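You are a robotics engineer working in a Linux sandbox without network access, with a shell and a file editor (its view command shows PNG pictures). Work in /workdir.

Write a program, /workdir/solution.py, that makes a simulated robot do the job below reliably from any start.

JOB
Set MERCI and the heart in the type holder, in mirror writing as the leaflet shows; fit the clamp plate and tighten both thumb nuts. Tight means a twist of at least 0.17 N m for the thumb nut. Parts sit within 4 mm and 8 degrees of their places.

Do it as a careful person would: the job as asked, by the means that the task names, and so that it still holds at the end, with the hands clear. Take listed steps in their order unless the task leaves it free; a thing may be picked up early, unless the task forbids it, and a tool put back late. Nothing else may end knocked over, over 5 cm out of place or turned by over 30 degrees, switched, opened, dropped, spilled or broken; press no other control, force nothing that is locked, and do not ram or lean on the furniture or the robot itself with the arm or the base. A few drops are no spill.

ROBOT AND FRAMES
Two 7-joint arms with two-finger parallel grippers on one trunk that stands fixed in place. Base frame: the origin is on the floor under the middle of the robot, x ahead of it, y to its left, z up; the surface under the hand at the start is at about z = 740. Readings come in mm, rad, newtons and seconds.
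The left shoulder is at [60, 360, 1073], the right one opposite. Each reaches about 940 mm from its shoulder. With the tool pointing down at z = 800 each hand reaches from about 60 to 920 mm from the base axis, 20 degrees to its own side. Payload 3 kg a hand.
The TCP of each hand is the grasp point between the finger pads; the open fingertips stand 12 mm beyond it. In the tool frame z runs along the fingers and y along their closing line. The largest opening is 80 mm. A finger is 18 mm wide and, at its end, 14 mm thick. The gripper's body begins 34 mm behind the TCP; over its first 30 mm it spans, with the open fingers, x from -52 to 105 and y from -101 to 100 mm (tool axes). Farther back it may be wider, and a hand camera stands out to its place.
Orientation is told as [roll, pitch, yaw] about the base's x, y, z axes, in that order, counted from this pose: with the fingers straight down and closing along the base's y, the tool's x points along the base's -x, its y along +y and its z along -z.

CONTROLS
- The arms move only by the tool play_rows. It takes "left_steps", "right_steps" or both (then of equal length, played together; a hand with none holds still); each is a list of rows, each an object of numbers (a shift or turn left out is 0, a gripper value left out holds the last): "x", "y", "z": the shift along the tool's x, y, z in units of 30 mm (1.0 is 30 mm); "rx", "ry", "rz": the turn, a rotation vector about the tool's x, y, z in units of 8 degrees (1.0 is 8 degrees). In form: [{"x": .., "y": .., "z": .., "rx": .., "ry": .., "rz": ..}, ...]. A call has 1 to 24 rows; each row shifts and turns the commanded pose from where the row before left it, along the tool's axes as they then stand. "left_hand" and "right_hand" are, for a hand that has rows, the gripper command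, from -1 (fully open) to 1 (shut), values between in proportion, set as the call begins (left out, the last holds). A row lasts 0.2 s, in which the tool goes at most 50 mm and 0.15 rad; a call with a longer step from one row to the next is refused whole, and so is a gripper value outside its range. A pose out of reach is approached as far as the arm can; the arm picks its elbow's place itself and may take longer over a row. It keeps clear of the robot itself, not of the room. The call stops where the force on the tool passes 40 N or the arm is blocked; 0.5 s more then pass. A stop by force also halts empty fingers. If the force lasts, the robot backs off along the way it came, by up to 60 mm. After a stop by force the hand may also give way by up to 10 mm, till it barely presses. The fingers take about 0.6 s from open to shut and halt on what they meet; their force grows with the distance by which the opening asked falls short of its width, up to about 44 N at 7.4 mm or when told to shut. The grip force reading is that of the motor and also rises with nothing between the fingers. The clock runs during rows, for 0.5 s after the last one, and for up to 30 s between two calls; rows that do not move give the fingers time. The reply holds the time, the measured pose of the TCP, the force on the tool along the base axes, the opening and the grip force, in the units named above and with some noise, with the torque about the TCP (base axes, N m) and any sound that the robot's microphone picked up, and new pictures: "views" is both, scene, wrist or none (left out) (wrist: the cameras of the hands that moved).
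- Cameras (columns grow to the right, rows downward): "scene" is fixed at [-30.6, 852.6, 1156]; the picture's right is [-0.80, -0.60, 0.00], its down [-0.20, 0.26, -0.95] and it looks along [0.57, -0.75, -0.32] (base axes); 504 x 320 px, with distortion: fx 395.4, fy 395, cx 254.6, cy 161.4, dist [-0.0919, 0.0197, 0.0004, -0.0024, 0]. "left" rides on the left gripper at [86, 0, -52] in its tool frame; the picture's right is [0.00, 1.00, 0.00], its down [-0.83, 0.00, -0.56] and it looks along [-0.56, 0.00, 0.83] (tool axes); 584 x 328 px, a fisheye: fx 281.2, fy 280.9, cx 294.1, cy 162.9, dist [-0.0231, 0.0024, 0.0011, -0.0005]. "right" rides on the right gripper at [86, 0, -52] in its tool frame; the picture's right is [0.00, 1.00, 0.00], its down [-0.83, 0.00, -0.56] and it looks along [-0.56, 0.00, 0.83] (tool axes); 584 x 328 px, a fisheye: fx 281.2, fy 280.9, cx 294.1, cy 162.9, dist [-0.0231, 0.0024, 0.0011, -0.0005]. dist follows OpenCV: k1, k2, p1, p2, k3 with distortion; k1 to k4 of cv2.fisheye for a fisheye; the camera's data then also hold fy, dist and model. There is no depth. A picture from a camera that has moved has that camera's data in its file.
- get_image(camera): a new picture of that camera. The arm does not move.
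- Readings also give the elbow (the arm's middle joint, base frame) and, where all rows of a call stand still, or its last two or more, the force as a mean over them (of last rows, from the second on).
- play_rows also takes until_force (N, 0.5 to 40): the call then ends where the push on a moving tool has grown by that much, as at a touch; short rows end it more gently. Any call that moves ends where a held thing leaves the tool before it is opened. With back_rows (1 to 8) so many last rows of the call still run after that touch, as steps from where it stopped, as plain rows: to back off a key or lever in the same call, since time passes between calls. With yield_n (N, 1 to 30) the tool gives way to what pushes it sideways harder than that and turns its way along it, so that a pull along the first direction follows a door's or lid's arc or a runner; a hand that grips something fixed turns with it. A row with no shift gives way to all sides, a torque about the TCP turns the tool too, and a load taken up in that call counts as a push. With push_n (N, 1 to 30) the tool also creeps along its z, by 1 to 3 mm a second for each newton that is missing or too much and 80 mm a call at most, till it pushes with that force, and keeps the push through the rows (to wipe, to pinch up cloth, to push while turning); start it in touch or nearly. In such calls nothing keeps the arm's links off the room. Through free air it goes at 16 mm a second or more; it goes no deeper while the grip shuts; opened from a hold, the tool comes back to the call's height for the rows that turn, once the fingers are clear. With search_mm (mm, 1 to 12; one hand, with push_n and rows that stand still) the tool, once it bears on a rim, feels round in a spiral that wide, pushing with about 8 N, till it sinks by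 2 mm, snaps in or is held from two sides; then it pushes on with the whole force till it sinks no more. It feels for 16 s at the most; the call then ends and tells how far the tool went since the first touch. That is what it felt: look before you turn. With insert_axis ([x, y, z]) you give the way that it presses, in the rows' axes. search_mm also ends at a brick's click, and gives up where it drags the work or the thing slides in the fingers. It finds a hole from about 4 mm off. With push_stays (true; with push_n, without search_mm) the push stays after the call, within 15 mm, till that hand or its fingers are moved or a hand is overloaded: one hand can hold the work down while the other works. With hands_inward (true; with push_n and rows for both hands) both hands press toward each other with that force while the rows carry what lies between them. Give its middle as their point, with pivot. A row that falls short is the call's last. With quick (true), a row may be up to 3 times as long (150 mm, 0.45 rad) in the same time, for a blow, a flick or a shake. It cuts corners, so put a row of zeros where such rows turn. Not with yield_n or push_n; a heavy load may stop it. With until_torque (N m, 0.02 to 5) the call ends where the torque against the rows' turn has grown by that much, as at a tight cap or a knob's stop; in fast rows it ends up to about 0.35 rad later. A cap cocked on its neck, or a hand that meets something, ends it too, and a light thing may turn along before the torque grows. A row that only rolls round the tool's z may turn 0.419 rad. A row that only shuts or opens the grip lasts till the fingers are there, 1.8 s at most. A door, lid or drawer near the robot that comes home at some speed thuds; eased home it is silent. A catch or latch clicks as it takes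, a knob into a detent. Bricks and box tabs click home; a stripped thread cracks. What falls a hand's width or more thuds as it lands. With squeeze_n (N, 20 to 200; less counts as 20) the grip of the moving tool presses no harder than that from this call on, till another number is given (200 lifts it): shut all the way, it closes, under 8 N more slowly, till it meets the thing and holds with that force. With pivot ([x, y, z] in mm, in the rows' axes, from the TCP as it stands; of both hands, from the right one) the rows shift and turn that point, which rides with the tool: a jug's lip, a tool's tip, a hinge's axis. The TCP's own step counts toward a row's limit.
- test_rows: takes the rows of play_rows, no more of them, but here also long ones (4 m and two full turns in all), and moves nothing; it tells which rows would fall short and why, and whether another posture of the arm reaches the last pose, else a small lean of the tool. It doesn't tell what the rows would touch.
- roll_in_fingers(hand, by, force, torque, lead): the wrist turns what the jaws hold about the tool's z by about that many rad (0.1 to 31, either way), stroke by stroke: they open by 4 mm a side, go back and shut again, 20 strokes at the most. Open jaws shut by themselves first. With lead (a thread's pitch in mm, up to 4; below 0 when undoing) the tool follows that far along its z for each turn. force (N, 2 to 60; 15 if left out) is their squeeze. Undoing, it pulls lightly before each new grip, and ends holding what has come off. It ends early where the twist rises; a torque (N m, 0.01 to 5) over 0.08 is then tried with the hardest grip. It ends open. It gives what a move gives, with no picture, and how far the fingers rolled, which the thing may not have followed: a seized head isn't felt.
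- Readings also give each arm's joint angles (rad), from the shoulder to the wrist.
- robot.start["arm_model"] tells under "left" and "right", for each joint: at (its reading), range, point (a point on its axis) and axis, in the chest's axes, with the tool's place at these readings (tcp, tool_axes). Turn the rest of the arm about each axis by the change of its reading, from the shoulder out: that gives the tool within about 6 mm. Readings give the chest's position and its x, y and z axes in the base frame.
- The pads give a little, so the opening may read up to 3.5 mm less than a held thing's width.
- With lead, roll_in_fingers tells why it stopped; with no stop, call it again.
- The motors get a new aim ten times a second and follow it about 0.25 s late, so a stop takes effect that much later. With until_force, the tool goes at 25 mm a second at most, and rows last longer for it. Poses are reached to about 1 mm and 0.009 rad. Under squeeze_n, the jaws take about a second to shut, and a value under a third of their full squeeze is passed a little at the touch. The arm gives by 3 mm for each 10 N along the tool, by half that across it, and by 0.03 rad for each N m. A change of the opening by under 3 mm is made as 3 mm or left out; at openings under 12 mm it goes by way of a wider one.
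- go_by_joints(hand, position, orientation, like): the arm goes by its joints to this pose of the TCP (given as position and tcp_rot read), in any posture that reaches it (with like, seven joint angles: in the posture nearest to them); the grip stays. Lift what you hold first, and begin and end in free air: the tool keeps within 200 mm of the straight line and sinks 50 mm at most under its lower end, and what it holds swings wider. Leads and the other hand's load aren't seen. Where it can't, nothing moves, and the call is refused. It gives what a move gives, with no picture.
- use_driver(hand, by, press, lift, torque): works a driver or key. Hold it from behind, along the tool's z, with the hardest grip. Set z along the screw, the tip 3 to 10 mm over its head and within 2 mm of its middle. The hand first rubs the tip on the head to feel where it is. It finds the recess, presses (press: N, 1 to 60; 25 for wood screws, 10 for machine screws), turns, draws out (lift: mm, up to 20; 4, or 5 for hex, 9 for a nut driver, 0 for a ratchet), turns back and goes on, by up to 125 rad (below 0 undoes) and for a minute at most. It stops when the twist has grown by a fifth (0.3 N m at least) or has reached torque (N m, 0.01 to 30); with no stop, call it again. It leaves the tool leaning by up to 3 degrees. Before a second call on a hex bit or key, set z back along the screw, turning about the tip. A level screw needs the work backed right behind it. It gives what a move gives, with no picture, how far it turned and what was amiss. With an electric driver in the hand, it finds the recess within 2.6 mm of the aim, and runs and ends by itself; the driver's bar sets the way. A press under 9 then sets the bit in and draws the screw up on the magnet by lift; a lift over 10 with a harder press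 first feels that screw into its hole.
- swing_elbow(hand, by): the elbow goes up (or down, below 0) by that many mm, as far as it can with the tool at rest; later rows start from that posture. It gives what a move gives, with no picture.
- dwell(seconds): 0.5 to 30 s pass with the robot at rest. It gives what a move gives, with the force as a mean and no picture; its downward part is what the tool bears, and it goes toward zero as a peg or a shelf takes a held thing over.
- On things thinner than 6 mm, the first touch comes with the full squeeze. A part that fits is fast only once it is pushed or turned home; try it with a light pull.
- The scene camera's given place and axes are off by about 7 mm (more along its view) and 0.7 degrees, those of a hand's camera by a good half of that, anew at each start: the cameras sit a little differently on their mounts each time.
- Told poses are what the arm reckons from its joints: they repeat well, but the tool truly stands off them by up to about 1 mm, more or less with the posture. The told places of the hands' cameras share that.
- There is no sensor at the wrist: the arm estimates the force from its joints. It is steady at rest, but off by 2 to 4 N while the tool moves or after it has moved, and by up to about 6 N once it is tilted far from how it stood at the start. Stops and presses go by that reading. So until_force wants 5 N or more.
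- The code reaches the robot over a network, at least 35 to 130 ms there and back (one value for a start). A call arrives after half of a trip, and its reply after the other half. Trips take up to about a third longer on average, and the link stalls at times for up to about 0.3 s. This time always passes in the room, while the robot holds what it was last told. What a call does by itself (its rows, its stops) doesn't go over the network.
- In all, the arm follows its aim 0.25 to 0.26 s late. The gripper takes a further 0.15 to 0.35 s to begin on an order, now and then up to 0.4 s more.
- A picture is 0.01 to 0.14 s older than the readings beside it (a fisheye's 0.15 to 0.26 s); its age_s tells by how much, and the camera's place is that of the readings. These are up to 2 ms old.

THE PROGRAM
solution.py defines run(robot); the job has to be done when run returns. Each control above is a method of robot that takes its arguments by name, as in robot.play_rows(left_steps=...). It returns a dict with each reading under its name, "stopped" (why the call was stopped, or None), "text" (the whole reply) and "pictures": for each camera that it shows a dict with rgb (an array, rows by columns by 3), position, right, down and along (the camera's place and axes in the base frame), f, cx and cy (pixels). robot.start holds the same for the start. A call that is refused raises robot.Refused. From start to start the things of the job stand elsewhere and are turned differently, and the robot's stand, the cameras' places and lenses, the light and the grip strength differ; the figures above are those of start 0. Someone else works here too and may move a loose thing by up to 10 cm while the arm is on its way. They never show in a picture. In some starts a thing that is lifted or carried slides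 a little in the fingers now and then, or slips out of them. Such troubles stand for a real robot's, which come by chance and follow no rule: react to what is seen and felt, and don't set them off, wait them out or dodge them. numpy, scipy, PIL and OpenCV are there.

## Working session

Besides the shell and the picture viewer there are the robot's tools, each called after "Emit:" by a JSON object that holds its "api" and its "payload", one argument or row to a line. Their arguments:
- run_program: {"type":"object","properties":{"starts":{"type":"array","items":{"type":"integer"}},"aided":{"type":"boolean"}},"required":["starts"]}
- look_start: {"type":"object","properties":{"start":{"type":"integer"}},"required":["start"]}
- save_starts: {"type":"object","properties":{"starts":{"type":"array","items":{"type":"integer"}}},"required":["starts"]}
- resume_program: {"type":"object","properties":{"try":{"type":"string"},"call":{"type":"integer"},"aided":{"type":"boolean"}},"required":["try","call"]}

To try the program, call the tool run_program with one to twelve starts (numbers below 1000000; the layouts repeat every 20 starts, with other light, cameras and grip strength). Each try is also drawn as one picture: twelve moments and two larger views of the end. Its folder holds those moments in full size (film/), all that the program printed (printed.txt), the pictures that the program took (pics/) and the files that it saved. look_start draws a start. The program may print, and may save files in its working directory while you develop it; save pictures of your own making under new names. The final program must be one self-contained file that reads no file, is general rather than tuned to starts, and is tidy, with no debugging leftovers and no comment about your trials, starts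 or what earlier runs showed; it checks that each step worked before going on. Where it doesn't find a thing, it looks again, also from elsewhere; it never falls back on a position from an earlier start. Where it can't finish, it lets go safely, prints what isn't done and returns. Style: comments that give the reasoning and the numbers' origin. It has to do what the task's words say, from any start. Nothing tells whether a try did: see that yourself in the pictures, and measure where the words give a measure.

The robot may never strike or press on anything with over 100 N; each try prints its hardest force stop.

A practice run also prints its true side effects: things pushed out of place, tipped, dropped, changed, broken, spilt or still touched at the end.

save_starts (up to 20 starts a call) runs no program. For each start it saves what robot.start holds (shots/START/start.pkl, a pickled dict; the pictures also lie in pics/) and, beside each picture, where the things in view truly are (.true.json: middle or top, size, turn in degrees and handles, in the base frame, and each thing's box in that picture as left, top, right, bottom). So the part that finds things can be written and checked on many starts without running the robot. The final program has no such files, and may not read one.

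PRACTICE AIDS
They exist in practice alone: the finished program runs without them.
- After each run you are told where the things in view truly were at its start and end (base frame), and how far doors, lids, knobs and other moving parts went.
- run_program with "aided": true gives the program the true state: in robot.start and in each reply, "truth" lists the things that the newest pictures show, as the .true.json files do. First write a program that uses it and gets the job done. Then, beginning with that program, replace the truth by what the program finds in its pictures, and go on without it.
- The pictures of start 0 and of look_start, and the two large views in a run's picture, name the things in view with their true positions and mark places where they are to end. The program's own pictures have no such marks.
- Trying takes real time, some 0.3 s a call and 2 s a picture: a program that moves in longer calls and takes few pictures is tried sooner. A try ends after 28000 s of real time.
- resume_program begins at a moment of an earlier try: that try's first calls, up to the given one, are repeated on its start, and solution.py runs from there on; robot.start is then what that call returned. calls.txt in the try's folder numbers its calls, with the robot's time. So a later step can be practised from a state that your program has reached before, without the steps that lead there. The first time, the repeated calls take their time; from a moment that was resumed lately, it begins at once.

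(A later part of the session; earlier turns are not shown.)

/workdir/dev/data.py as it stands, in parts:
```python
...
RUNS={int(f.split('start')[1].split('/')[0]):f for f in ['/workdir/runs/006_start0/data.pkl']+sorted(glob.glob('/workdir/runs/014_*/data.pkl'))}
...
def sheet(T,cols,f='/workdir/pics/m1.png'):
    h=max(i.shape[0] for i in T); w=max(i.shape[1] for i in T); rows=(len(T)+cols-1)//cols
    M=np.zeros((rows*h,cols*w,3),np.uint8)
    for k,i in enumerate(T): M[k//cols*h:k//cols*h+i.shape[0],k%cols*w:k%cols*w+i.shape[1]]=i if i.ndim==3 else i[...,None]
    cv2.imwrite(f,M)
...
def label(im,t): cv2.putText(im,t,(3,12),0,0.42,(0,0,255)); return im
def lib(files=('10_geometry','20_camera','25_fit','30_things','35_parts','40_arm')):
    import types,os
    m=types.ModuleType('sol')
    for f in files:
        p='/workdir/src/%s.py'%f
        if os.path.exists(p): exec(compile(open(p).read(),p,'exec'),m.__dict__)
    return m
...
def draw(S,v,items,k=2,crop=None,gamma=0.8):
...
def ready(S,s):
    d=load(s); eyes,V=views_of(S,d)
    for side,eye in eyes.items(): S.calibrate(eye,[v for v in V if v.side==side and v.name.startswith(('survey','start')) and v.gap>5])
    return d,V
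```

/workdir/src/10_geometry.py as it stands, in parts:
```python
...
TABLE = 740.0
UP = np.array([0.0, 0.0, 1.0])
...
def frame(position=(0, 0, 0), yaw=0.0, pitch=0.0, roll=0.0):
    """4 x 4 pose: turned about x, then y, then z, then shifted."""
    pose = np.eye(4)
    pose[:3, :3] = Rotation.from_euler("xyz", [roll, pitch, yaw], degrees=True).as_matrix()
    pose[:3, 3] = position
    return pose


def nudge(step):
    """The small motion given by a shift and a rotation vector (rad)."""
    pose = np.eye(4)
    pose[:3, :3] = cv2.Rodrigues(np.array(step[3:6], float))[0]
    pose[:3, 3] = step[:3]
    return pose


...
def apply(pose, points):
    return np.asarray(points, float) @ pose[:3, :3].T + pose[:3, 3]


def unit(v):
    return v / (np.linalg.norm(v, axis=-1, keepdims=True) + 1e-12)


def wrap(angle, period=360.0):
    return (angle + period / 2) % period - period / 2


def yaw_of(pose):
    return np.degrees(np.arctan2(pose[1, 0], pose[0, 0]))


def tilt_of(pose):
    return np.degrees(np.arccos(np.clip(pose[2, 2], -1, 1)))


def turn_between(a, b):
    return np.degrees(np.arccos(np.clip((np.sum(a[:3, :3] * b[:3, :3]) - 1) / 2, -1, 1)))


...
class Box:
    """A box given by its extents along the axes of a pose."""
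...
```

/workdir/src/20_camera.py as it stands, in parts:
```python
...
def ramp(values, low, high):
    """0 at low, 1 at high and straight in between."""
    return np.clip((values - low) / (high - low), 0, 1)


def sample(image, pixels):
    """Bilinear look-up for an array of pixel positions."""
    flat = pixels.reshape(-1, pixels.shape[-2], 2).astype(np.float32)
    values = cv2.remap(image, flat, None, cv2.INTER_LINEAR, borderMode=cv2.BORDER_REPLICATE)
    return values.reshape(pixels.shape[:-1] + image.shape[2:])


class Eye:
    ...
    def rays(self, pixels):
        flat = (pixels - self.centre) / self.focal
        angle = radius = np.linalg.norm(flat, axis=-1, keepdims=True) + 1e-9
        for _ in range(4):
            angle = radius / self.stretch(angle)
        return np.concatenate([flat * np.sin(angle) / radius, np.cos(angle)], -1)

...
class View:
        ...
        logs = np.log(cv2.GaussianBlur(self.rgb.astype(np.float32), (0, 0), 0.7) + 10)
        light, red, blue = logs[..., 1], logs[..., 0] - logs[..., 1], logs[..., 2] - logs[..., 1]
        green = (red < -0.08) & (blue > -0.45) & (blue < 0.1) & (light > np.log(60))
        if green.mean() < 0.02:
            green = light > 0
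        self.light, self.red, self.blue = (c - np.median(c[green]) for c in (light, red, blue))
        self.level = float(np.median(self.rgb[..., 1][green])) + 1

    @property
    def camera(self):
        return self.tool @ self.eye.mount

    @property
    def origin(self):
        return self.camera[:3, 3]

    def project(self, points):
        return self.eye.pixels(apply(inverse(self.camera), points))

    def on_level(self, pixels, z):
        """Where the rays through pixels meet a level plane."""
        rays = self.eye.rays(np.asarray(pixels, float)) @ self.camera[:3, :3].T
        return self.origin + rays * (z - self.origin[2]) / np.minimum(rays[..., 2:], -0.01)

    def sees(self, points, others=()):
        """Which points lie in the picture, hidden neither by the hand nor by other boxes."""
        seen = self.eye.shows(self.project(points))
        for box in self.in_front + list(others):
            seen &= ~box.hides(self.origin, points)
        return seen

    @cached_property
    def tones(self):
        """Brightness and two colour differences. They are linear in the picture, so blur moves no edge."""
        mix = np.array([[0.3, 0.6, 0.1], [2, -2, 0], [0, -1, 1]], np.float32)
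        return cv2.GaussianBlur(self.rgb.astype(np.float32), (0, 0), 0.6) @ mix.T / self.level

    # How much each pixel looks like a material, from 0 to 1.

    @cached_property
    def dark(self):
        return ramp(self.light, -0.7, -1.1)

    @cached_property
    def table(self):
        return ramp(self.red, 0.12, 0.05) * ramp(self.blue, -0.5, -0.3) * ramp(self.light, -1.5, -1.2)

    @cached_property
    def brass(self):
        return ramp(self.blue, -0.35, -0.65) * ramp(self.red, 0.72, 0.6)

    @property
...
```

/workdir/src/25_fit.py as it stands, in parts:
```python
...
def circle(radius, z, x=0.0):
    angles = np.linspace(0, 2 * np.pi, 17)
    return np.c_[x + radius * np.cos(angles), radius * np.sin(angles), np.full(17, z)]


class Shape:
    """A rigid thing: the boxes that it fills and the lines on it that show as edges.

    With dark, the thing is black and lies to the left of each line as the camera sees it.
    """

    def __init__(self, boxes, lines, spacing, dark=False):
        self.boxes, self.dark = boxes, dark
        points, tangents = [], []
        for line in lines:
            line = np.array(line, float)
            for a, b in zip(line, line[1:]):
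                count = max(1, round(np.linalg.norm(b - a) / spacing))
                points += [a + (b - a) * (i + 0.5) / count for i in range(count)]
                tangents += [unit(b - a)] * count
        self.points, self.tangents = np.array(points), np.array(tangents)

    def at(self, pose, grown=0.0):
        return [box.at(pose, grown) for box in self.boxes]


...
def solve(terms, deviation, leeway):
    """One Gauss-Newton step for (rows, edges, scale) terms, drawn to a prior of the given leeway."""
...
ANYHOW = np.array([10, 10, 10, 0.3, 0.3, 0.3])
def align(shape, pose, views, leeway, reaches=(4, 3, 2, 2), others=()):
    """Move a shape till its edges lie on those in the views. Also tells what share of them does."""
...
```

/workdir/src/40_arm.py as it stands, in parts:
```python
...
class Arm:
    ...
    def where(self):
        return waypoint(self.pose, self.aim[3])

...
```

View /workdir/pics/m1.png

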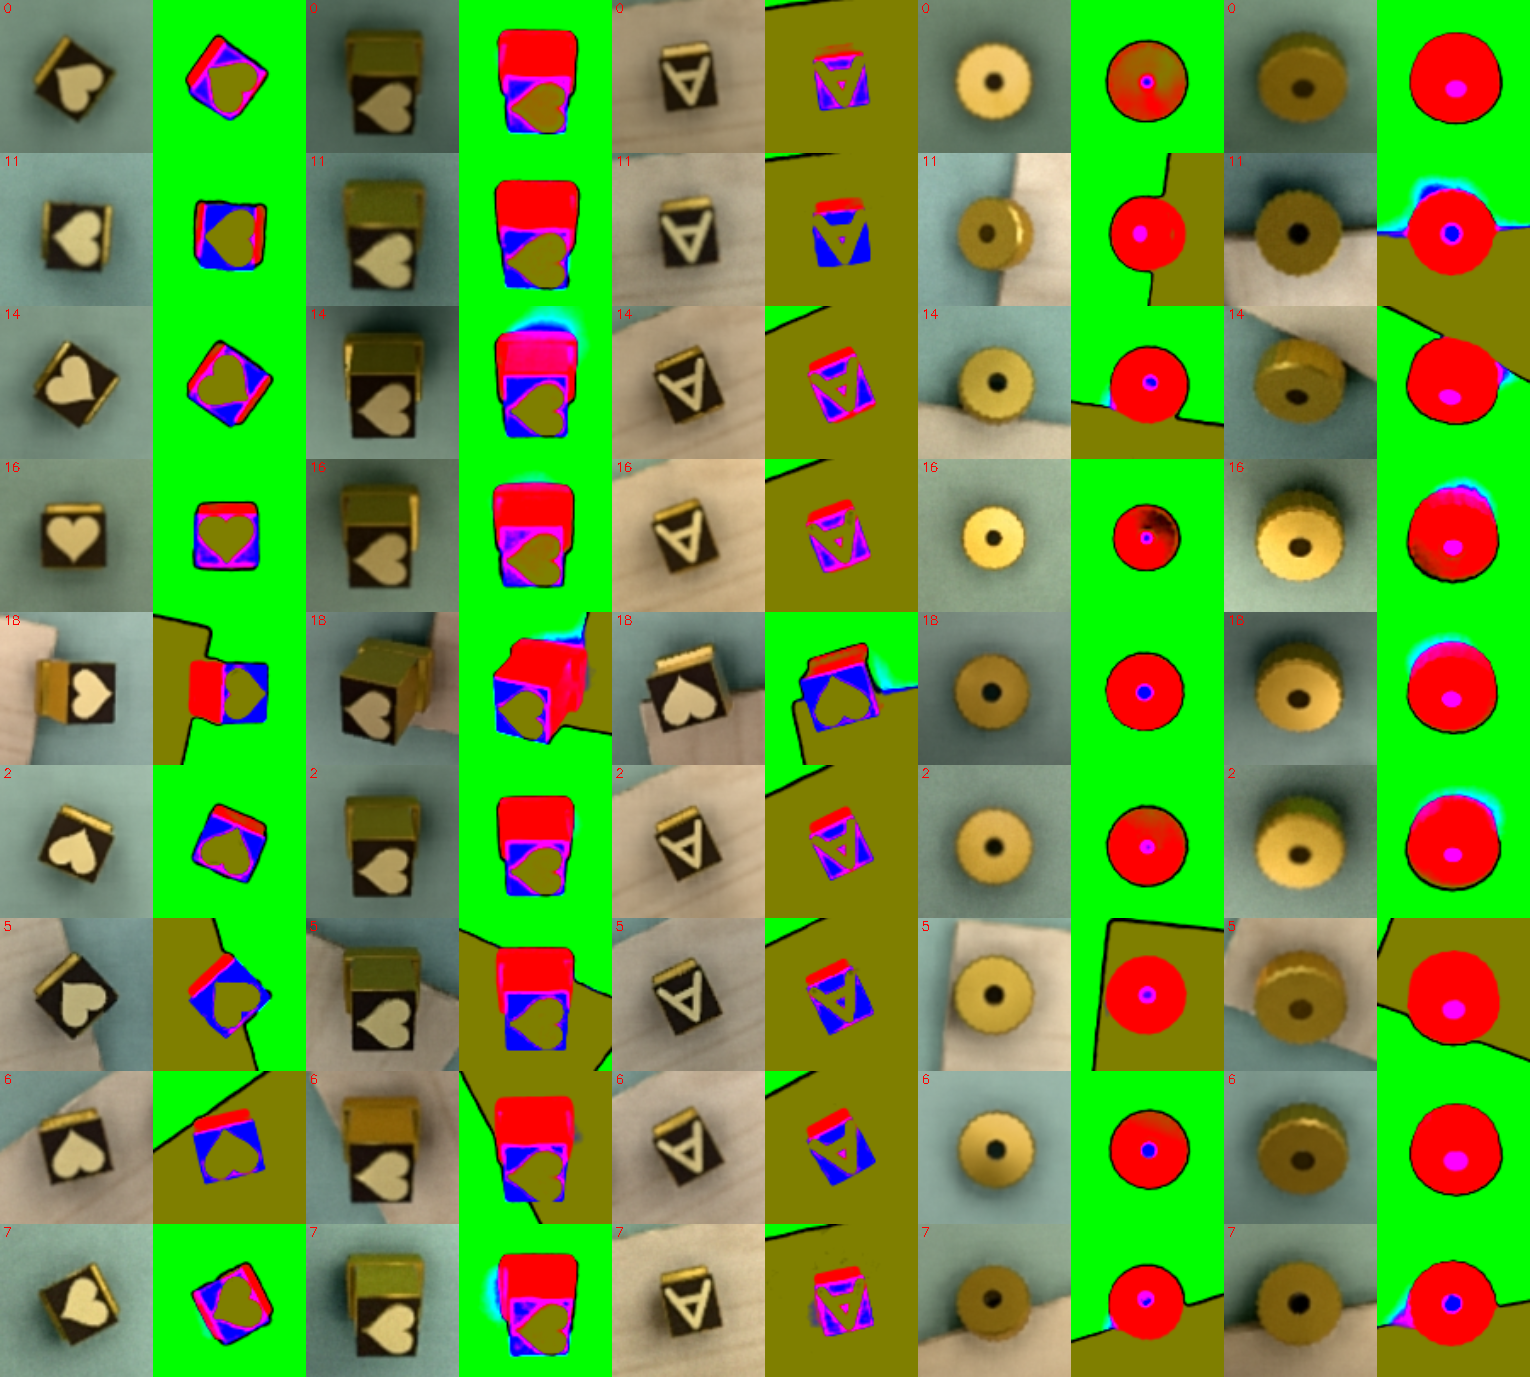

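```bash
cd /workdir; python3 - <<'E'
import re
p='src/20_camera.py'; s=open(p).read()
s=s.replace('''    @property
    def wood(self):
        return ramp(self.red, 0.2, 0.26) * ramp(self.blue, 0.02, -0.03) * (1 - self.brass) * (1 - self.dark)
''','''    @cached_property
    def yellow(self):
        """Brass, and the cream of the letters at blue -0.3."""
        return ramp(self.blue, -0.17, -0.27) * (1 - self.table)

    @cached_property
    def part(self):
        return np.maximum(self.yellow, self.dark * (1 - self.table))

    @cached_property
    def wood(self):
        return ramp(self.red, 0.2, 0.26) * ramp(self.blue, 0.02, -0.03) * (1 - self.part)
''')
s=s.replace('''    @cached_property
    def brass(self):
        return ramp(self.blue, -0.35, -0.65) * ramp(self.red, 0.72, 0.6)

''','')
open(p,'w').write(s)
p='src/25_fit.py'; s=open(p).read()
s=s.replace('''    With dark, the thing is black and lies to the left of each line as the camera sees it.
    """

    def __init__(self, boxes, lines, spacing, dark=False):
        self.boxes, self.dark = boxes, dark
''','''    With dark, the thing is black and lies to the left of each line as the camera sees it. Its outline is
    that of the hulls: convex bodies given by their corners, the boxes unless told otherwise.
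    """

    def __init__(self, boxes, lines, spacing, dark=False, hulls=None):
        self.boxes, self.dark = boxes, dark
        self.hulls = np.array(hulls or [box.corners() for box in boxes])
''')
open(p,'w').write(s)
E
cat > src/35_parts.py <<'E'

# ----------------------------------------------------------------------------- stamps and nuts

# A stamp's x runs across its letter and y up the letter. It stands on a foot 24 mm deep; its body is 18 mm deep.
WIDTHS = {"M": 19.0, "E": 12.0, "R": 14.0, "C": 15.5, "I": 11.0, "heart": 21.0, "A": 18.0, "L": 10.0}
FOOT, FACE, LETTER_TOP = 8.0, 27.5, 29.0
NUT_RADIUS, NUT_HEIGHT = 12.0, 11.0

# The letters' strokes in plain writing, scaled to a square of -1 to 1.
STROKES = {
    "M": [[(-1, -1), (-1, 1), (0, -0.4), (1, 1), (1, -1)]],
    "E": [[(1, 1), (-1, 1), (-1, -1), (1, -1)], [(-1, 0), (0.7, 0)]],
    "R": [[(-1, -1), (-1, 1), (0.4, 1), (1, 0.7), (1, 0.3), (0.4, 0), (-1, 0)], [(0.1, 0), (1, -1)]],
    "C": [[(1, 0.65), (0.5, 1), (-0.3, 1), (-1, 0.45), (-1, -0.45), (-0.3, -1), (0.5, -1), (1, -0.65)]],
    "I": [[(0, -1), (0, 1)], [(-1, 1), (1, 1)], [(-1, -1), (1, -1)]],
    "heart": [[(0, -1), (0.9, 0.15), (0.9, 0.65), (0.5, 0.9), (0, 0.5), (-0.5, 0.9), (-0.9, 0.65), (-0.9, 0.15), (0, -1)]],
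    "A": [[(-1, -1), (0, 1), (1, -1)], [(-0.6, -0.3), (0.6, -0.3)]],
    "L": [[(-1, 1), (-1, -1), (1, -1)]],
}


def stamp_shape(width):
    half = width / 2
    profile = [(-12, 0), (12, 0), (12, FOOT), (9, FOOT), (9, FACE), (-9, FACE), (-9, FOOT), (-12, FOOT), (-12, 0)]
    lines = [[(x, y, z) for y, z in profile] for x in (-half, half)]
    lines += [[(-half, y, z), (half, y, z)] for y, z in profile[1:]]
    return Shape([Box((-half, half), (-12, 12), (0, FOOT)), Box((-half, half), (-9, 9), (FOOT, FACE))], lines, 2.0)


def nut_shape():
    rims = [circle(NUT_RADIUS, 0), circle(NUT_RADIUS, NUT_HEIGHT)]
    octagon = [Box((-11, 11), (-4.5, 4.5), (0, NUT_HEIGHT), frame(yaw=yaw)) for yaw in (0, 45, 90, 135)]
    return Shape(octagon, rims + [circle(3, 0), circle(3, NUT_HEIGHT)], 2.0, hulls=[np.vstack(rims)])


def face_print(kind):
    """Points on a stamp's face, half a mm apart, and how bright each should be."""
    half = WIDTHS[kind] / 2
    canvas = np.zeros((18 * 8, int(16 * half)), np.uint8)
    # The strokes are 2.5 mm wide, stay about 1 mm inside the face and are mirrored.
    lines = [np.int32(8 * (np.array(line) * (2.2 - half, 6.6) + (half, 9))) for line in STROKES[kind]]
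    cv2.polylines(canvas, lines, False, 255, 20)
    if kind == "heart":
        cv2.fillPoly(canvas, lines, 255)
    bright = cv2.GaussianBlur(canvas, (0, 0), 4)[2::4, 2::4].astype(float)
    rows, columns = np.indices(bright.shape)
    return np.stack([columns / 2 + 0.25 - half, rows / 2 + 0.25 - 9, 0 * rows + LETTER_TOP - 0.6], -1), bright


SHAPES = {kind: stamp_shape(width) for kind, width in WIDTHS.items()} | {"nut": nut_shape(), "plate": PLATE}
FACE_PRINTS = {kind: face_print(kind) for kind in WIDTHS}


def letter_match(kind, pose, views):
    """Correlation of a letter with what the views show on the stamp's face; 0 where none faces it."""
    points, bright = FACE_PRINTS[kind]
    points = apply(pose, points)
    total, weights = 0.0, 1e-6
    for view in views:
        facing = unit(view.origin - pose[:3, 3]) @ pose[:3, 2]
        seen = view.sees(points)
        if facing > 0.45 and seen.mean() > 0.7:
            shown = sample(view.tones, view.project(points))[..., 0]
            total, weights = total + facing * np.corrcoef(shown[seen], bright[seen])[0, 1], weights + facing
    return total / weights


class Patch:
    """The piece of a view round a place, to compare outlines with. Known neighbours count neither way."""

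    def __init__(self, view, place, neighbours):
        self.view = view
        self.scale = view.eye.focal[0] / np.linalg.norm(place - view.origin)
        half = int(34 * self.scale)
        self.corner = np.round(view.project(place)) - half
        self.pixels = self.corner + np.indices((2 * half + 1,) * 2).T
        self.points = view.on_level(self.pixels, place[2])
        self.shown = sample(view.part, self.pixels)
        self.seen = view.sees(view.on_level(self.pixels, TABLE), neighbours)
        self.gain = ((2 * self.shown - 1) * self.seen).astype(np.float32)

    def middle(self, place):
        """The middle of the blot nearest to a place."""
        pixel = self.view.project(place)
        for _ in range(6):
            weights = self.shown * self.seen * (np.linalg.norm(self.pixels - pixel, axis=-1) < 19 * self.scale) + 1e-6
            pixel = np.tensordot(weights, self.pixels, 2) / weights.sum()
        return pixel

    def outline(self, shape, pose):
        mask = np.zeros(self.gain.shape, np.uint8)
        for corners in self.view.project(apply(pose, shape.hulls)) - self.corner:
            cv2.fillConvexPoly(mask, cv2.convexHull(np.int32(16 * corners)), 1, cv2.LINE_4, 4)
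        return mask

    def covered(self, shape, pose):
        """Area in mm2 that an outline covers of the blot, less what it covers of the background."""
        return float(np.vdot(self.gain, self.outline(shape, pose))) / self.scale ** 2

    def likeness(self, shape, pose):
        """Shared over joint area of an outline and of the blot in and just round it."""
        inside = self.outline(shape, pose)
        near = cv2.dilate(inside, np.ones((int(8 * self.scale) | 1,) * 2))
        return np.sum(self.shown * self.seen * inside) / (np.sum(np.maximum(self.shown, inside) * self.seen * near) + 1)


def meeting_point(patches, place):
    """The point nearest to the rays through the blot's middle in all views."""
    normal, side = 0.01 * np.eye(3), 0.01 * place
    for patch in patches:
        ray = patch.view.camera[:3, :3] @ patch.view.eye.rays(patch.middle(place))
        across = np.eye(3) - np.outer(ray, ray)
        normal, side = normal + across, side + across @ patch.view.origin
    return np.linalg.solve(normal, side)


def climb(score, pose, pivot):
    """Shift a pose and turn it about a point of its own, in ever smaller steps, while the score grows."""
    best = score(pose)
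    for size in (2.0, 1.0, 0.5):
        steps = [frame(pivot) @ nudge(sign * step) @ frame(-pivot)
                 for step in np.diag([size] * 3 + [size / 14] * 3) for sign in (1, -1)]
        for _ in range(8):
            before = best
            for step in steps:
                value = score(pose @ step)
                if value > best:
                    best, pose = value, pose @ step
            if best == before:
                break
    return best, pose


class Part:
    """A loose thing with its pose and the close views that it was seen in."""

    def __init__(self, kind, pose, views=(), sure=True):
        self.kind, self.pose, self.views, self.sure = kind, pose, list(views), sure
        self.shape = SHAPES[kind]
        self.middle = self.shape.hulls.mean((0, 1))

    @property
    def centre(self):
        return apply(self.pose, self.middle)

    @property
    def leeway(self):
        """It may slide and turn on what it rests on."""
        up = np.arange(3) == np.argmax(np.abs(self.pose[2, :3]))
        return np.r_[np.where(up, 1e-3, 10), np.where(up, 0.2, 1e-5)]

    def boxes(self, grown=0.0):
        return self.shape.at(self.pose, grown)

    def settle(self, levels, views, others=()):
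        """Lay a thing that is nearly flat on one of the levels exactly on it, which sharpens the fit."""
        axis = np.argmax(np.abs(self.pose[2, :3]))
        up = self.pose[:3, axis] * np.sign(self.pose[2, axis])
        # A thing that leans on the edge of a 6 mm board is tilted by 14 degrees or more, the long plate by 2.
        if up[2] > np.cos(np.radians(1.5 if self.kind == "plate" else 6)):
            pose = frame(self.centre) @ nudge(np.r_[0, 0, 0, np.cross(up, UP)]) @ frame(-self.centre) @ self.pose
            heights = np.array(levels) - apply(pose, self.shape.hulls)[..., 2].min()
            lift = heights[np.argmin(np.abs(heights))]
            self.pose = frame((0, 0, lift if abs(lift) < 3.1 else 0)) @ pose
            self.pose, _ = align(self.shape, self.pose, views, self.leeway, (3, 2), others)


# The ways to rest: a stamp on its foot, its side, its front or its face; a nut flat or on its rim.
RESTS = [(("I", "C", "heart"), frame(), 180), (("I", "C", "heart"), frame(pitch=90), 360),
         (("I", "C", "heart"), frame(roll=98), 360), (("I", "C", "heart"), frame(roll=180), 180),
         (("nut",), frame(), 15), (("nut",), frame(roll=90), 180)]


def recognise(views, place, neighbours):
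    """The stamp or nut near a place that best explains two or more close views, or None if none does.

    Outlines of a narrow, a middling and a wide stamp and of a nut give rough poses. Each letter is then
    fitted by its edges, both ways round, and judged by its outline and its face together.
    """
    patches = [Patch(view, place, neighbours) for view in views]
    centre = meeting_point(patches, place)
    rough = []
    for kinds, rest, period in RESTS:
        def covered(part):
            return sum(patch.covered(part.shape, part.pose) for patch in patches)

        parts = [Part(kind, frame(centre, yaw) @ rest @ frame(-SHAPES[kind].hulls.mean((0, 1))))
                 for kind in kinds for yaw in range(0, period, 15)]
        parts.sort(key=covered, reverse=True)
        # The runner-up is the best one that is turned clearly otherwise.
        for part in parts[:1] + [p for p in parts if 50 < turn_between(p.pose, parts[0].pose) < 130][:1]:
            value, part.pose = climb(lambda pose: covered(Part(part.kind, pose)), part.pose, part.middle)
            rough.append((value, part))
    rough.sort(key=lambda entry: -entry[0])
    judged = []
    for value, part in rough:
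        if value < 0.85 * rough[0][0] or len(judged) > 60:
            break
        for kind in ["nut"] if part.kind == "nut" else [k for k in WIDTHS if abs(WIDTHS[k] - WIDTHS[part.kind]) < 6]:
            pose, share = align(SHAPES[kind], part.pose, views, ANYHOW, (3, 2), neighbours)
            likeness = np.mean([patch.likeness(SHAPES[kind], pose) for patch in patches])
            for turned in (pose, pose @ frame(yaw=180)):
                letter = 0 if kind == "nut" else letter_match(kind, turned, views)
                judged.append((likeness + 0.3 * share + 0.5 * max(letter - 0.4, 0), likeness, share, letter, kind, turned))
    judged.sort(key=lambda entry: -entry[0])
    return judged
E
cat > dev/t12.py <<'E'
import sys,time; sys.path.insert(0,'dev')
from data import *
S=lib(); T=[]; rng=np.random.default_rng(0)
for s in [int(a) for a in sys.argv[1:]] or RUNS:
    d,V=ready(S,s)
    for k,t in d['truth'].items():
        vs=[v for v in V if v.name.split('/')[0]==k][:2]
        if len(vs)<2: continue
        t0=time.time(); c=np.array(t['centre'],float)
        J=S.recognise(vs,np.r_[c[:2]+rng.normal(0,3,2),750],[])
        sc,lk,sh,le,kind,pose=J[0]
        other=next((j for j in J if j[4]!=kind or (kind not in('I','nut') and S.turn_between(j[5],pose)>30)),None)
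        p=S.Part(kind,pose); tilt=S.tilt_of(pose); z0=p.centre[2]; p.settle([740,746],vs)
        print(s,'%-22s'%k[:22],'%-5s'%kind,'sc %.2f lk %.2f sh %.2f let %.2f'%(sc,lk,sh,le),'| 2nd',other and '%-5s %.2f let %.2f'%(other[4],other[0],other[3]),'| d',(p.centre-c).round(1),'dz0 %.1f'%(z0-p.centre[2]),'yaw %.1f tilt %.1f/%d'%(S.wrap(S.yaw_of(p.pose)-t['yaw']),tilt,t['tilt']),'%.1fs'%(time.time()-t0))
        for v in vs: T.append(label(draw(S,v,[(p.shape,p.pose)],1.6,(c,45)),kind))
sheet(T,12)
E
python3 dev/t12.py
```

```text
0 heart stamp            heart sc 1.38 lk 0.93 sh 0.80 let 0.83 | 2nd A     1.22 let 0.63 | d [ 0.7 -0.5 -3.1] dz0 -1.3 yaw -1.0 tilt 2.2/0 0.4s
0 letter i stamp         E     sc 1.09 lk 0.87 sh 0.74 let -0.23 | 2nd E     1.09 let 0.12 | d [-2.4  2.7  0.6] dz0 0.0 yaw 141.0 tilt 81.9/90 0.4s
0 letter c stamp         C     sc 1.16 lk 0.90 sh 0.86 let 0.00 | 2nd C     1.16 let 0.00 | d [ 2.7  1.7 -0.2] dz0 0.4 yaw -26.4 tilt 87.4/90 0.4s
0 letter r stamp         R     sc 1.38 lk 0.92 sh 0.91 let 0.78 | 2nd R     1.19 let 0.06 | d [ 0.1 -0.3 -3.1] dz0 -3.0 yaw -0.3 tilt 1.5/0 0.3s
0 letter e stamp         E     sc 1.39 lk 0.86 sh 0.89 let 0.92 | 2nd L     1.15 let 0.54 | d [ 0.2  0.3 -3.1] dz0 0.9 yaw 1.1 tilt 0.5/0 0.3s
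0 letter m stamp         M     sc 1.28 lk 0.88 sh 0.85 let 0.68 | 2nd A     1.17 let 0.19 | d [-0.4 -0.4 -3.1] dz0 -0.0 yaw 0.9 tilt 3.8/0 0.3s
0 thumb nut[465.0, -220. nut   sc 1.23 lk 0.96 sh 0.91 let 0.00 | 2nd A     0.97 let -0.27 | d [ 1.5 -0.2 -0.5] dz0 0.7 yaw 118.5 tilt 0.9/0 0.5s
0 thumb nut[560.0, 4.0,  nut   sc 1.15 lk 0.91 sh 0.81 let 0.00 | 2nd C     0.94 let 0.34 | d [ 0.5  1.1 -0.5] dz0 0.9 yaw 94.4 tilt 4.7/0 0.5s
0 letter a stamp         A     sc 1.28 lk 0.88 sh 0.67 let 0.81 | 2nd C     1.10 let -0.25 | d [ 0.3 -0.4 -3.1] dz0 -0.3 yaw 2.1 tilt 2.4/0 0.4s
0 letter l stamp         L     sc 1.32 lk 0.86 sh 0.84 let 0.83 | 2nd L     1.11 let -0.47 | d [-0.  -0.4 -3.1] dz0 -0.7 yaw -0.1 tilt 0.3/0 0.3s
11 heart stamp            heart sc 1.41 lk 0.93 sh 0.83 let 0.85 | 2nd A     1.22 let 0.64 | d [ 1.  -0.8 -3.1] dz0 -1.3 yaw -0.8 tilt 1.6/0 0.4s
11 letter i stamp         I     sc 1.32 lk 0.91 sh 0.81 let 0.74 | 2nd L     1.16 let 0.28 | d [ 0.6 -1.2 -3.1] dz0 -0.6 yaw -179.5 tilt 2.4/0 0.3s
11 letter c stamp         C     sc 1.29 lk 0.87 sh 0.82 let 0.75 | 2nd R     1.15 let 0.14 | d [ 0.7 -0.7 -3.1] dz0 1.2 yaw 1.0 tilt 1.0/0 0.4s
11 letter r stamp         R     sc 1.36 lk 0.87 sh 0.86 let 0.86 | 2nd I     1.15 let -0.28 | d [ 0.9  0.4 -3.1] dz0 0.7 yaw -1.2 tilt 0.3/0 0.3s
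11 letter e stamp         E     sc 1.35 lk 0.89 sh 0.87 let 0.80 | 2nd E     1.15 let 0.23 | d [ 0.3 -0.6 -3.1] dz0 0.5 yaw 1.5 tilt 1.6/0 0.3s
11 letter m stamp         M     sc 1.22 lk 0.88 sh 0.57 let 0.73 | 2nd C     1.09 let -0.22 | d [ 2.6 -0.3 -2.8] dz0 0.0 yaw 0.4 tilt 8.8/0 0.3sTraceback (most recent call last):
  File "/workdir/dev/t12.py", line 11, in <module>
    sc,lk,sh,le,kind,pose=J[0]
                          ~^^^
IndexError: list index out of range
```

```bash
cd /workdir; python3 - <<'E'
p='src/35_parts.py'; s=open(p).read()
s=s.replace('''        self.shape = SHAPES[kind]
        self.middle = self.shape.hulls.mean((0, 1))
''','''        self.shape = SHAPES[kind]
        self.middle = self.shape.middle
''').replace("frame(-SHAPES[kind].hulls.mean((0, 1)))","frame(-SHAPES[kind].middle)")
open(p,'w').write(s)
p='src/25_fit.py'; s=open(p).read()
s=s.replace('''        self.points, self.tangents = np.array(points), np.array(tangents)
''','''        self.points, self.tangents = np.array(points), np.array(tangents)
        self.middle = (self.points.min(0) + self.points.max(0)) / 2
''')
open(p,'w').write(s)
p='dev/t12.py'; s=open(p).read()
s=s.replace("        sc,lk,sh,le,kind,pose=J[0]","        if not J: print(s,k,'NONE'); T+=[draw(S,v,[],1.6,(c,45)) for v in vs]; continue\n        sc,lk,sh,le,kind,pose=J[0]")
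s=s.replace("sheet(T,12)","sheet(T,14)").replace("1.6,(c,45)","1.7,(c,38)")
open(p,'w').write(s)
E
python3 dev/t12.py 11 14 16 18 2 5 6 7
```

```text
11 heart stamp            heart sc 1.41 lk 0.93 sh 0.85 let 0.86 | 2nd A     1.25 let 0.60 | d [ 1.  -0.8 -0.2] dz0 -0.9 yaw -0.8 tilt 1.3/0 0.3s
11 letter i stamp         I     sc 1.32 lk 0.91 sh 0.79 let 0.74 | 2nd L     1.15 let 0.36 | d [ 0.5 -1.2 -0.2] dz0 -0.6 yaw -179.8 tilt 2.4/0 0.3s
11 letter c stamp         C     sc 1.29 lk 0.87 sh 0.83 let 0.74 | 2nd R     1.17 let 0.15 | d [ 0.8 -0.7 -0.2] dz0 1.3 yaw 1.0 tilt 1.3/0 0.3s
11 letter r stamp         R     sc 1.35 lk 0.86 sh 0.82 let 0.87 | 2nd L     1.15 let -0.16 | d [ 0.9  0.4 -0.2] dz0 0.4 yaw -1.2 tilt 0.7/0 0.3s
11 letter e stamp         E     sc 1.34 lk 0.89 sh 0.86 let 0.80 | 2nd E     1.14 let 0.23 | d [ 0.2 -0.6 -0.2] dz0 0.6 yaw 1.5 tilt 1.6/0 0.4s
11 letter m stamp         M     sc 1.18 lk 0.86 sh 0.61 let 0.68 | 2nd A     1.10 let -0.11 | d [ 2.2 -0.2  0.8] dz0 0.0 yaw -0.2 tilt 10.3/0 0.3s
11 thumb nut[34, -4, 62] NONE
11 thumb nut[46, -22, 62] nut   sc 1.19 lk 0.91 sh 0.92 let 0.00 | 2nd C     0.95 let 0.00 | d [0.9 0.4 0.1] dz0 0.0 yaw -90.7 tilt 24.7/29 0.4s
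14 heart stamp            heart sc 1.40 lk 0.92 sh 0.91 let 0.82 | 2nd A     1.20 let 0.55 | d [ 0.1 -0.2 -0.2] dz0 0.0 yaw -0.1 tilt 0.4/0 0.3s
14 letter i stamp         I     sc 1.31 lk 0.87 sh 0.90 let 0.75 | 2nd L     1.14 let 0.04 | d [ 0.4  0.3 -0.2] dz0 -0.0 yaw -178.0 tilt 1.1/0 0.4s
14 letter c stamp         C     sc 1.37 lk 0.93 sh 0.84 let 0.78 | 2nd C     1.19 let 0.41 | d [ 0.9  0.4 -0.2] dz0 0.0 yaw 0.1 tilt 0.9/0 0.3s
14 letter r stamp         R     sc 1.37 lk 0.89 sh 0.90 let 0.83 | 2nd R     1.16 let 0.06 | d [ 1.1 -0.1 -0.2] dz0 0.6 yaw -0.2 tilt 0.4/0 0.3s
14 letter e stamp         E     sc 1.34 lk 0.87 sh 0.78 let 0.87 | 2nd E     1.12 let 0.31 | d [ 0.8 -0.2 -0.2] dz0 0.9 yaw 0.9 tilt 4.1/0 0.3s
14 letter m stamp         C     sc 0.54 lk 0.43 sh 0.38 let -0.01 | 2nd C     0.54 let 0.05 | d [ -0.1  -1.9 -10.9] dz0 0.0 yaw -178.0 tilt 16.2/0 0.2s
14 thumb nut[39, -8, 62]  nut   sc 1.21 lk 0.94 sh 0.88 let 0.00 | 2nd C     0.95 let 0.23 | d [ 1.  -0.5 -0.5] dz0 1.1 yaw 92.9 tilt 5.5/0 0.4s
14 thumb nut[38, -28, 62] nut   sc 1.08 lk 0.93 sh 0.48 let 0.00 | 2nd C     0.99 let -0.03 | d [1.2 0.4 0.8] dz0 0.0 yaw -171.4 tilt 39.2/18 0.5s
16 heart stamp            heart sc 1.39 lk 0.92 sh 0.85 let 0.81 | 2nd A     1.19 let 0.60 | d [ 0.4 -1.  -0.2] dz0 -0.3 yaw 0.4 tilt 1.3/0 0.3s
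16 letter i stamp         I     sc 1.41 lk 0.90 sh 0.90 let 0.89 | 2nd L     1.18 let 0.05 | d [-0.   0.4 -0.3] dz0 -0.1 yaw 179.9 tilt 0.4/0 0.3s
16 letter c stamp         C     sc 1.41 lk 0.93 sh 0.87 let 0.86 | 2nd C     1.24 let 0.50 | d [ 0.8 -0.7 -0.2] dz0 0.4 yaw -0.2 tilt 0.5/0 0.3s
16 letter r stamp         C     sc 1.16 lk 0.89 sh 0.91 let 0.00 | 2nd C     1.16 let 0.00 | d [ 1.3 -0.6  0.8] dz0 -1.5 yaw 0.9 tilt 84.4/90 0.4s
16 letter e stamp         E     sc 1.45 lk 0.94 sh 0.89 let 0.89 | 2nd L     1.30 let 0.60 | d [-0.1 -0.5 -0.2] dz0 1.3 yaw 0.6 tilt 0.1/0 0.3s
16 letter m stamp         M     sc 1.40 lk 0.92 sh 0.80 let 0.88 | 2nd M     1.19 let 0.47 | d [ 0.7 -0.7 -0.3] dz0 -0.1 yaw 1.2 tilt 0.1/0 0.4s
16 thumb nut[54, -9, 62]  nut   sc 0.98 lk 0.83 sh 0.51 let 0.00 | 2nd C     0.95 let 0.00 | d [ 0.9  2.  -5.3] dz0 0.0 yaw -80.4 tilt 20.4/0 0.4s
16 thumb nut[59, -12, 62] nut   sc 1.21 lk 0.93 sh 0.94 let 0.00 | 2nd C     0.94 let 0.00 | d [ 0.5  0.3 -0.5] dz0 0.5 yaw 38.4 tilt 1.2/0 0.2s
18 heart stamp            heart sc 1.35 lk 0.90 sh 0.80 let 0.83 | 2nd heart 1.14 let 0.36 | d [0.6 0.1 0.1] dz0 0.0 yaw -0.9 tilt 20.9/21 0.4s
18 letter i stamp         I     sc 1.39 lk 0.92 sh 0.85 let 0.83 | 2nd L     1.21 let 0.09 | d [ 1.3 -0.  -0.2] dz0 -0.3 yaw -178.0 tilt 1.8/0 0.3s
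18 letter c stamp         C     sc 1.31 lk 0.88 sh 0.75 let 0.81 | 2nd R     1.16 let 0.12 | d [ 0.9  0.7 -0.2] dz0 1.2 yaw 2.0 tilt 1.6/0 0.2s
18 letter r stamp         R     sc 1.38 lk 0.89 sh 0.87 let 0.87 | 2nd E     1.16 let 0.20 | d [ 1.   0.2 -0.2] dz0 1.5 yaw 0.7 tilt 1.3/0 0.3s
18 letter e stamp         E     sc 1.33 lk 0.87 sh 0.88 let 0.79 | 2nd I     1.14 let 0.23 | d [ 0.1  0.2 -0.2] dz0 1.3 yaw -1.2 tilt 1.1/0 0.3s
18 letter m stamp         M     sc 1.13 lk 0.83 sh 0.74 let 0.55 | 2nd C     1.09 let -0.18 | d [-0.3  0.  -0.4] dz0 0.0 yaw -0.5 tilt 6.5/0 0.3s
18 thumb nut[48, -13, 62] nut   sc 1.24 lk 0.96 sh 0.94 let 0.00 | 2nd A     0.97 let -0.24 | d [ 1.2 -0.5 -0.5] dz0 0.3 yaw 9.6 tilt 2.8/0 0.3s
18 thumb nut[34, -1, 62]  nut   sc 1.24 lk 0.95 sh 0.96 let 0.00 | 2nd A     0.95 let -0.21 | d [ 0.6 -0.2 -0.5] dz0 -0.0 yaw -65.9 tilt 1.3/0 0.4s
2 heart stamp            heart sc 1.23 lk 0.92 sh 0.65 let 0.63 | 2nd heart 1.12 let 0.24 | d [-0.  -0.2 -0.2] dz0 0.9 yaw 0.7 tilt 2.3/0 0.3s
2 letter i stamp         I     sc 1.23 lk 0.84 sh 0.85 let 0.67 | 2nd L     1.12 let 0.02 | d [ 0.7  0.3 -0.2] dz0 0.4 yaw -1.4 tilt 1.1/0 0.3s
2 letter c stamp         C     sc 1.32 lk 0.89 sh 0.81 let 0.77 | 2nd R     1.16 let 0.11 | d [ 1.   0.1 -0.2] dz0 2.0 yaw -0.8 tilt 2.0/0 0.2s
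2 letter r stamp         R     sc 1.30 lk 0.88 sh 0.89 let 0.70 | 2nd E     1.18 let 0.11 | d [ 0.4 -1.2 -0.2] dz0 -0.3 yaw 0.6 tilt 1.0/0 0.3s
2 letter e stamp         E     sc 1.17 lk 0.83 sh 0.86 let 0.56 | 2nd I     1.10 let 0.09 | d [-0.6 -1.2 -0.2] dz0 2.1 yaw 2.3 tilt 2.0/0 0.3s
2 letter m stamp         C     sc 1.18 lk 0.93 sh 0.82 let -0.13 | 2nd C     1.18 let -0.15 | d [ 0.5  0.  -0.1] dz0 0.0 yaw -1.3 tilt 8.2/0 0.3s
2 thumb nut[62, -33, 62] nut   sc 1.24 lk 0.96 sh 0.95 let 0.00 | 2nd A     0.96 let -0.17 | d [-0.2 -0.8 -0.5] dz0 0.5 yaw -135.5 tilt 3.1/0 0.5s
2 thumb nut[55, -23, 62] nut   sc 1.25 lk 0.96 sh 0.96 let 0.00 | 2nd C     0.97 let 0.24 | d [ 1.1 -0.1 -0.5] dz0 2.3 yaw 179.4 tilt 3.0/0 0.5s
5 heart stamp            heart sc 1.42 lk 0.94 sh 0.88 let 0.83 | 2nd heart 1.20 let 0.39 | d [ 0.2 -0.7 -0.2] dz0 -0.6 yaw 0.5 tilt 1.7/0 0.3s
5 letter i stamp         I     sc 1.32 lk 0.86 sh 0.86 let 0.81 | 2nd L     1.15 let -0.04 | d [ 0.7 -0.9 -0.2] dz0 1.0 yaw 178.2 tilt 1.4/0 0.3s
5 letter c stamp         C     sc 1.34 lk 0.89 sh 0.86 let 0.79 | 2nd R     1.19 let 0.16 | d [-0.3 -0.7 -0.2] dz0 0.7 yaw 1.9 tilt 0.8/0 0.4s
5 letter r stamp         R     sc 1.33 lk 0.85 sh 0.88 let 0.83 | 2nd R     1.15 let -0.06 | d [-0.4 -0.1 -0.2] dz0 0.6 yaw -0.8 tilt 2.5/0 0.3s
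5 letter e stamp         E     sc 1.39 lk 0.92 sh 0.83 let 0.84 | 2nd E     1.17 let 0.28 | d [ 0.  -0.3  0.7] dz0 0.0 yaw 0.6 tilt 17.8/18 0.3s
5 letter m stamp         M     sc 1.21 lk 0.89 sh 0.74 let 0.60 | 2nd C     1.16 let -0.14 | d [ 0.1 -0.9 -0.2] dz0 -0.6 yaw 1.7 tilt 4.0/0 0.3s
5 thumb nut[45, -22, 62] nut   sc 1.23 lk 0.96 sh 0.92 let 0.00 | 2nd A     0.98 let -0.27 | d [-0.1  0.2 -0.5] dz0 0.9 yaw -28.0 tilt 4.0/0 0.4s
5 thumb nut[52, -37, 63] nut   sc 1.06 lk 0.92 sh 0.45 let 0.00 | 2nd A     0.97 let -0.23 | d [ 0.2 -0.6 -0.3] dz0 0.0 yaw 107.8 tilt 26.5/0 0.4s
6 heart stamp            heart sc 1.38 lk 0.91 sh 0.82 let 0.84 | 2nd A     1.20 let 0.59 | d [-0.4 -0.3 -0.2] dz0 -0.6 yaw 0.6 tilt 0.7/0 0.3s
6 letter i stamp         I     sc 1.37 lk 0.89 sh 0.91 let 0.81 | 2nd L     1.20 let 0.05 | d [ 0.2 -0.5 -0.2] dz0 -0.3 yaw -179.7 tilt 1.3/0 0.3s
6 letter c stamp         C     sc 1.37 lk 0.91 sh 0.84 let 0.81 | 2nd C     1.22 let 0.50 | d [-0.7 -0.1 -0.2] dz0 -0.5 yaw -0.1 tilt 1.4/0 0.3s
6 letter r stamp         R     sc 1.19 lk 0.91 sh 0.83 let 0.47 | 2nd R     1.16 let -0.02 | d [-0.1  0.  -0.2] dz0 -2.7 yaw 0.3 tilt 1.5/0 0.4s
6 letter e stamp         E     sc 1.38 lk 0.88 sh 0.88 let 0.86 | 2nd E     1.15 let 0.33 | d [-0.1 -0.8 -0.2] dz0 0.1 yaw 0.8 tilt 3.6/0 0.4s
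6 letter m stamp         M     sc 1.17 lk 0.84 sh 0.70 let 0.64 | 2nd C     1.12 let -0.19 | d [ 0.2 -0.7  0.3] dz0 0.0 yaw -0.1 tilt 6.3/0 0.4s
6 thumb nut[30, -23, 62] nut   sc 1.25 lk 0.96 sh 0.95 let 0.00 | 2nd C     0.96 let 0.24 | d [ 0.3  0.6 -0.5] dz0 0.7 yaw -128.1 tilt 2.3/0 0.5s
6 thumb nut[47, -20, 62] nut   sc 1.24 lk 0.95 sh 0.95 let 0.00 | 2nd A     0.97 let -0.28 | d [ 0.4  0.5 -0.5] dz0 0.5 yaw -1.2 tilt 3.5/0 0.5s
7 heart stamp            heart sc 1.43 lk 0.94 sh 0.90 let 0.84 | 2nd A     1.22 let 0.59 | d [ 0.8  0.6 -0.2] dz0 -0.6 yaw -0.0 tilt 1.6/0 0.3s
7 letter i stamp         L     sc 1.13 lk 0.88 sh 0.84 let -0.27 | 2nd L     1.13 let 0.14 | d [0.5 0.3 0. ] dz0 2.2 yaw 172.5 tilt 88.9/90 0.4s
7 letter c stamp         C     sc 1.41 lk 0.92 sh 0.89 let 0.86 | 2nd C     1.18 let 0.40 | d [ 0.2  0.1 -0.3] dz0 -0.4 yaw 0.1 tilt 0.3/0 0.3s
7 letter r stamp         R     sc 1.27 lk 0.90 sh 0.87 let 0.62 | 2nd R     1.16 let -0.01 | d [ 1.   0.9 -0.2] dz0 -0.9 yaw -0.1 tilt 1.0/0 0.3s
7 letter e stamp         E     sc 1.28 lk 0.91 sh 0.74 let 0.71 | 2nd E     1.13 let 0.19 | d [-0.1  0.5 -0.2] dz0 1.2 yaw 1.9 tilt 1.4/0 0.3s
7 letter m stamp         M     sc 1.18 lk 0.92 sh 0.64 let 0.54 | 2nd A     1.14 let 0.17 | d [ 0.5  0.3 -0.2] dz0 -2.5 yaw 2.2 tilt 4.1/0 0.4s
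7 thumb nut[44, -22, 62] nut   sc 1.17 lk 0.88 sh 0.96 let 0.00 | 2nd C     0.90 let 0.00 | d [-0.4  0.5 -0.5] dz0 1.1 yaw 64.7 tilt 2.7/0 0.3s
7 thumb nut[24, -29, 62] nut   sc 1.16 lk 0.90 sh 0.84 let 0.00 | 2nd heart 0.95 let -0.27 | d [ 0.6 -1.   2. ] dz0 0.0 yaw -53.2 tilt 156.9/23 0.5s
```

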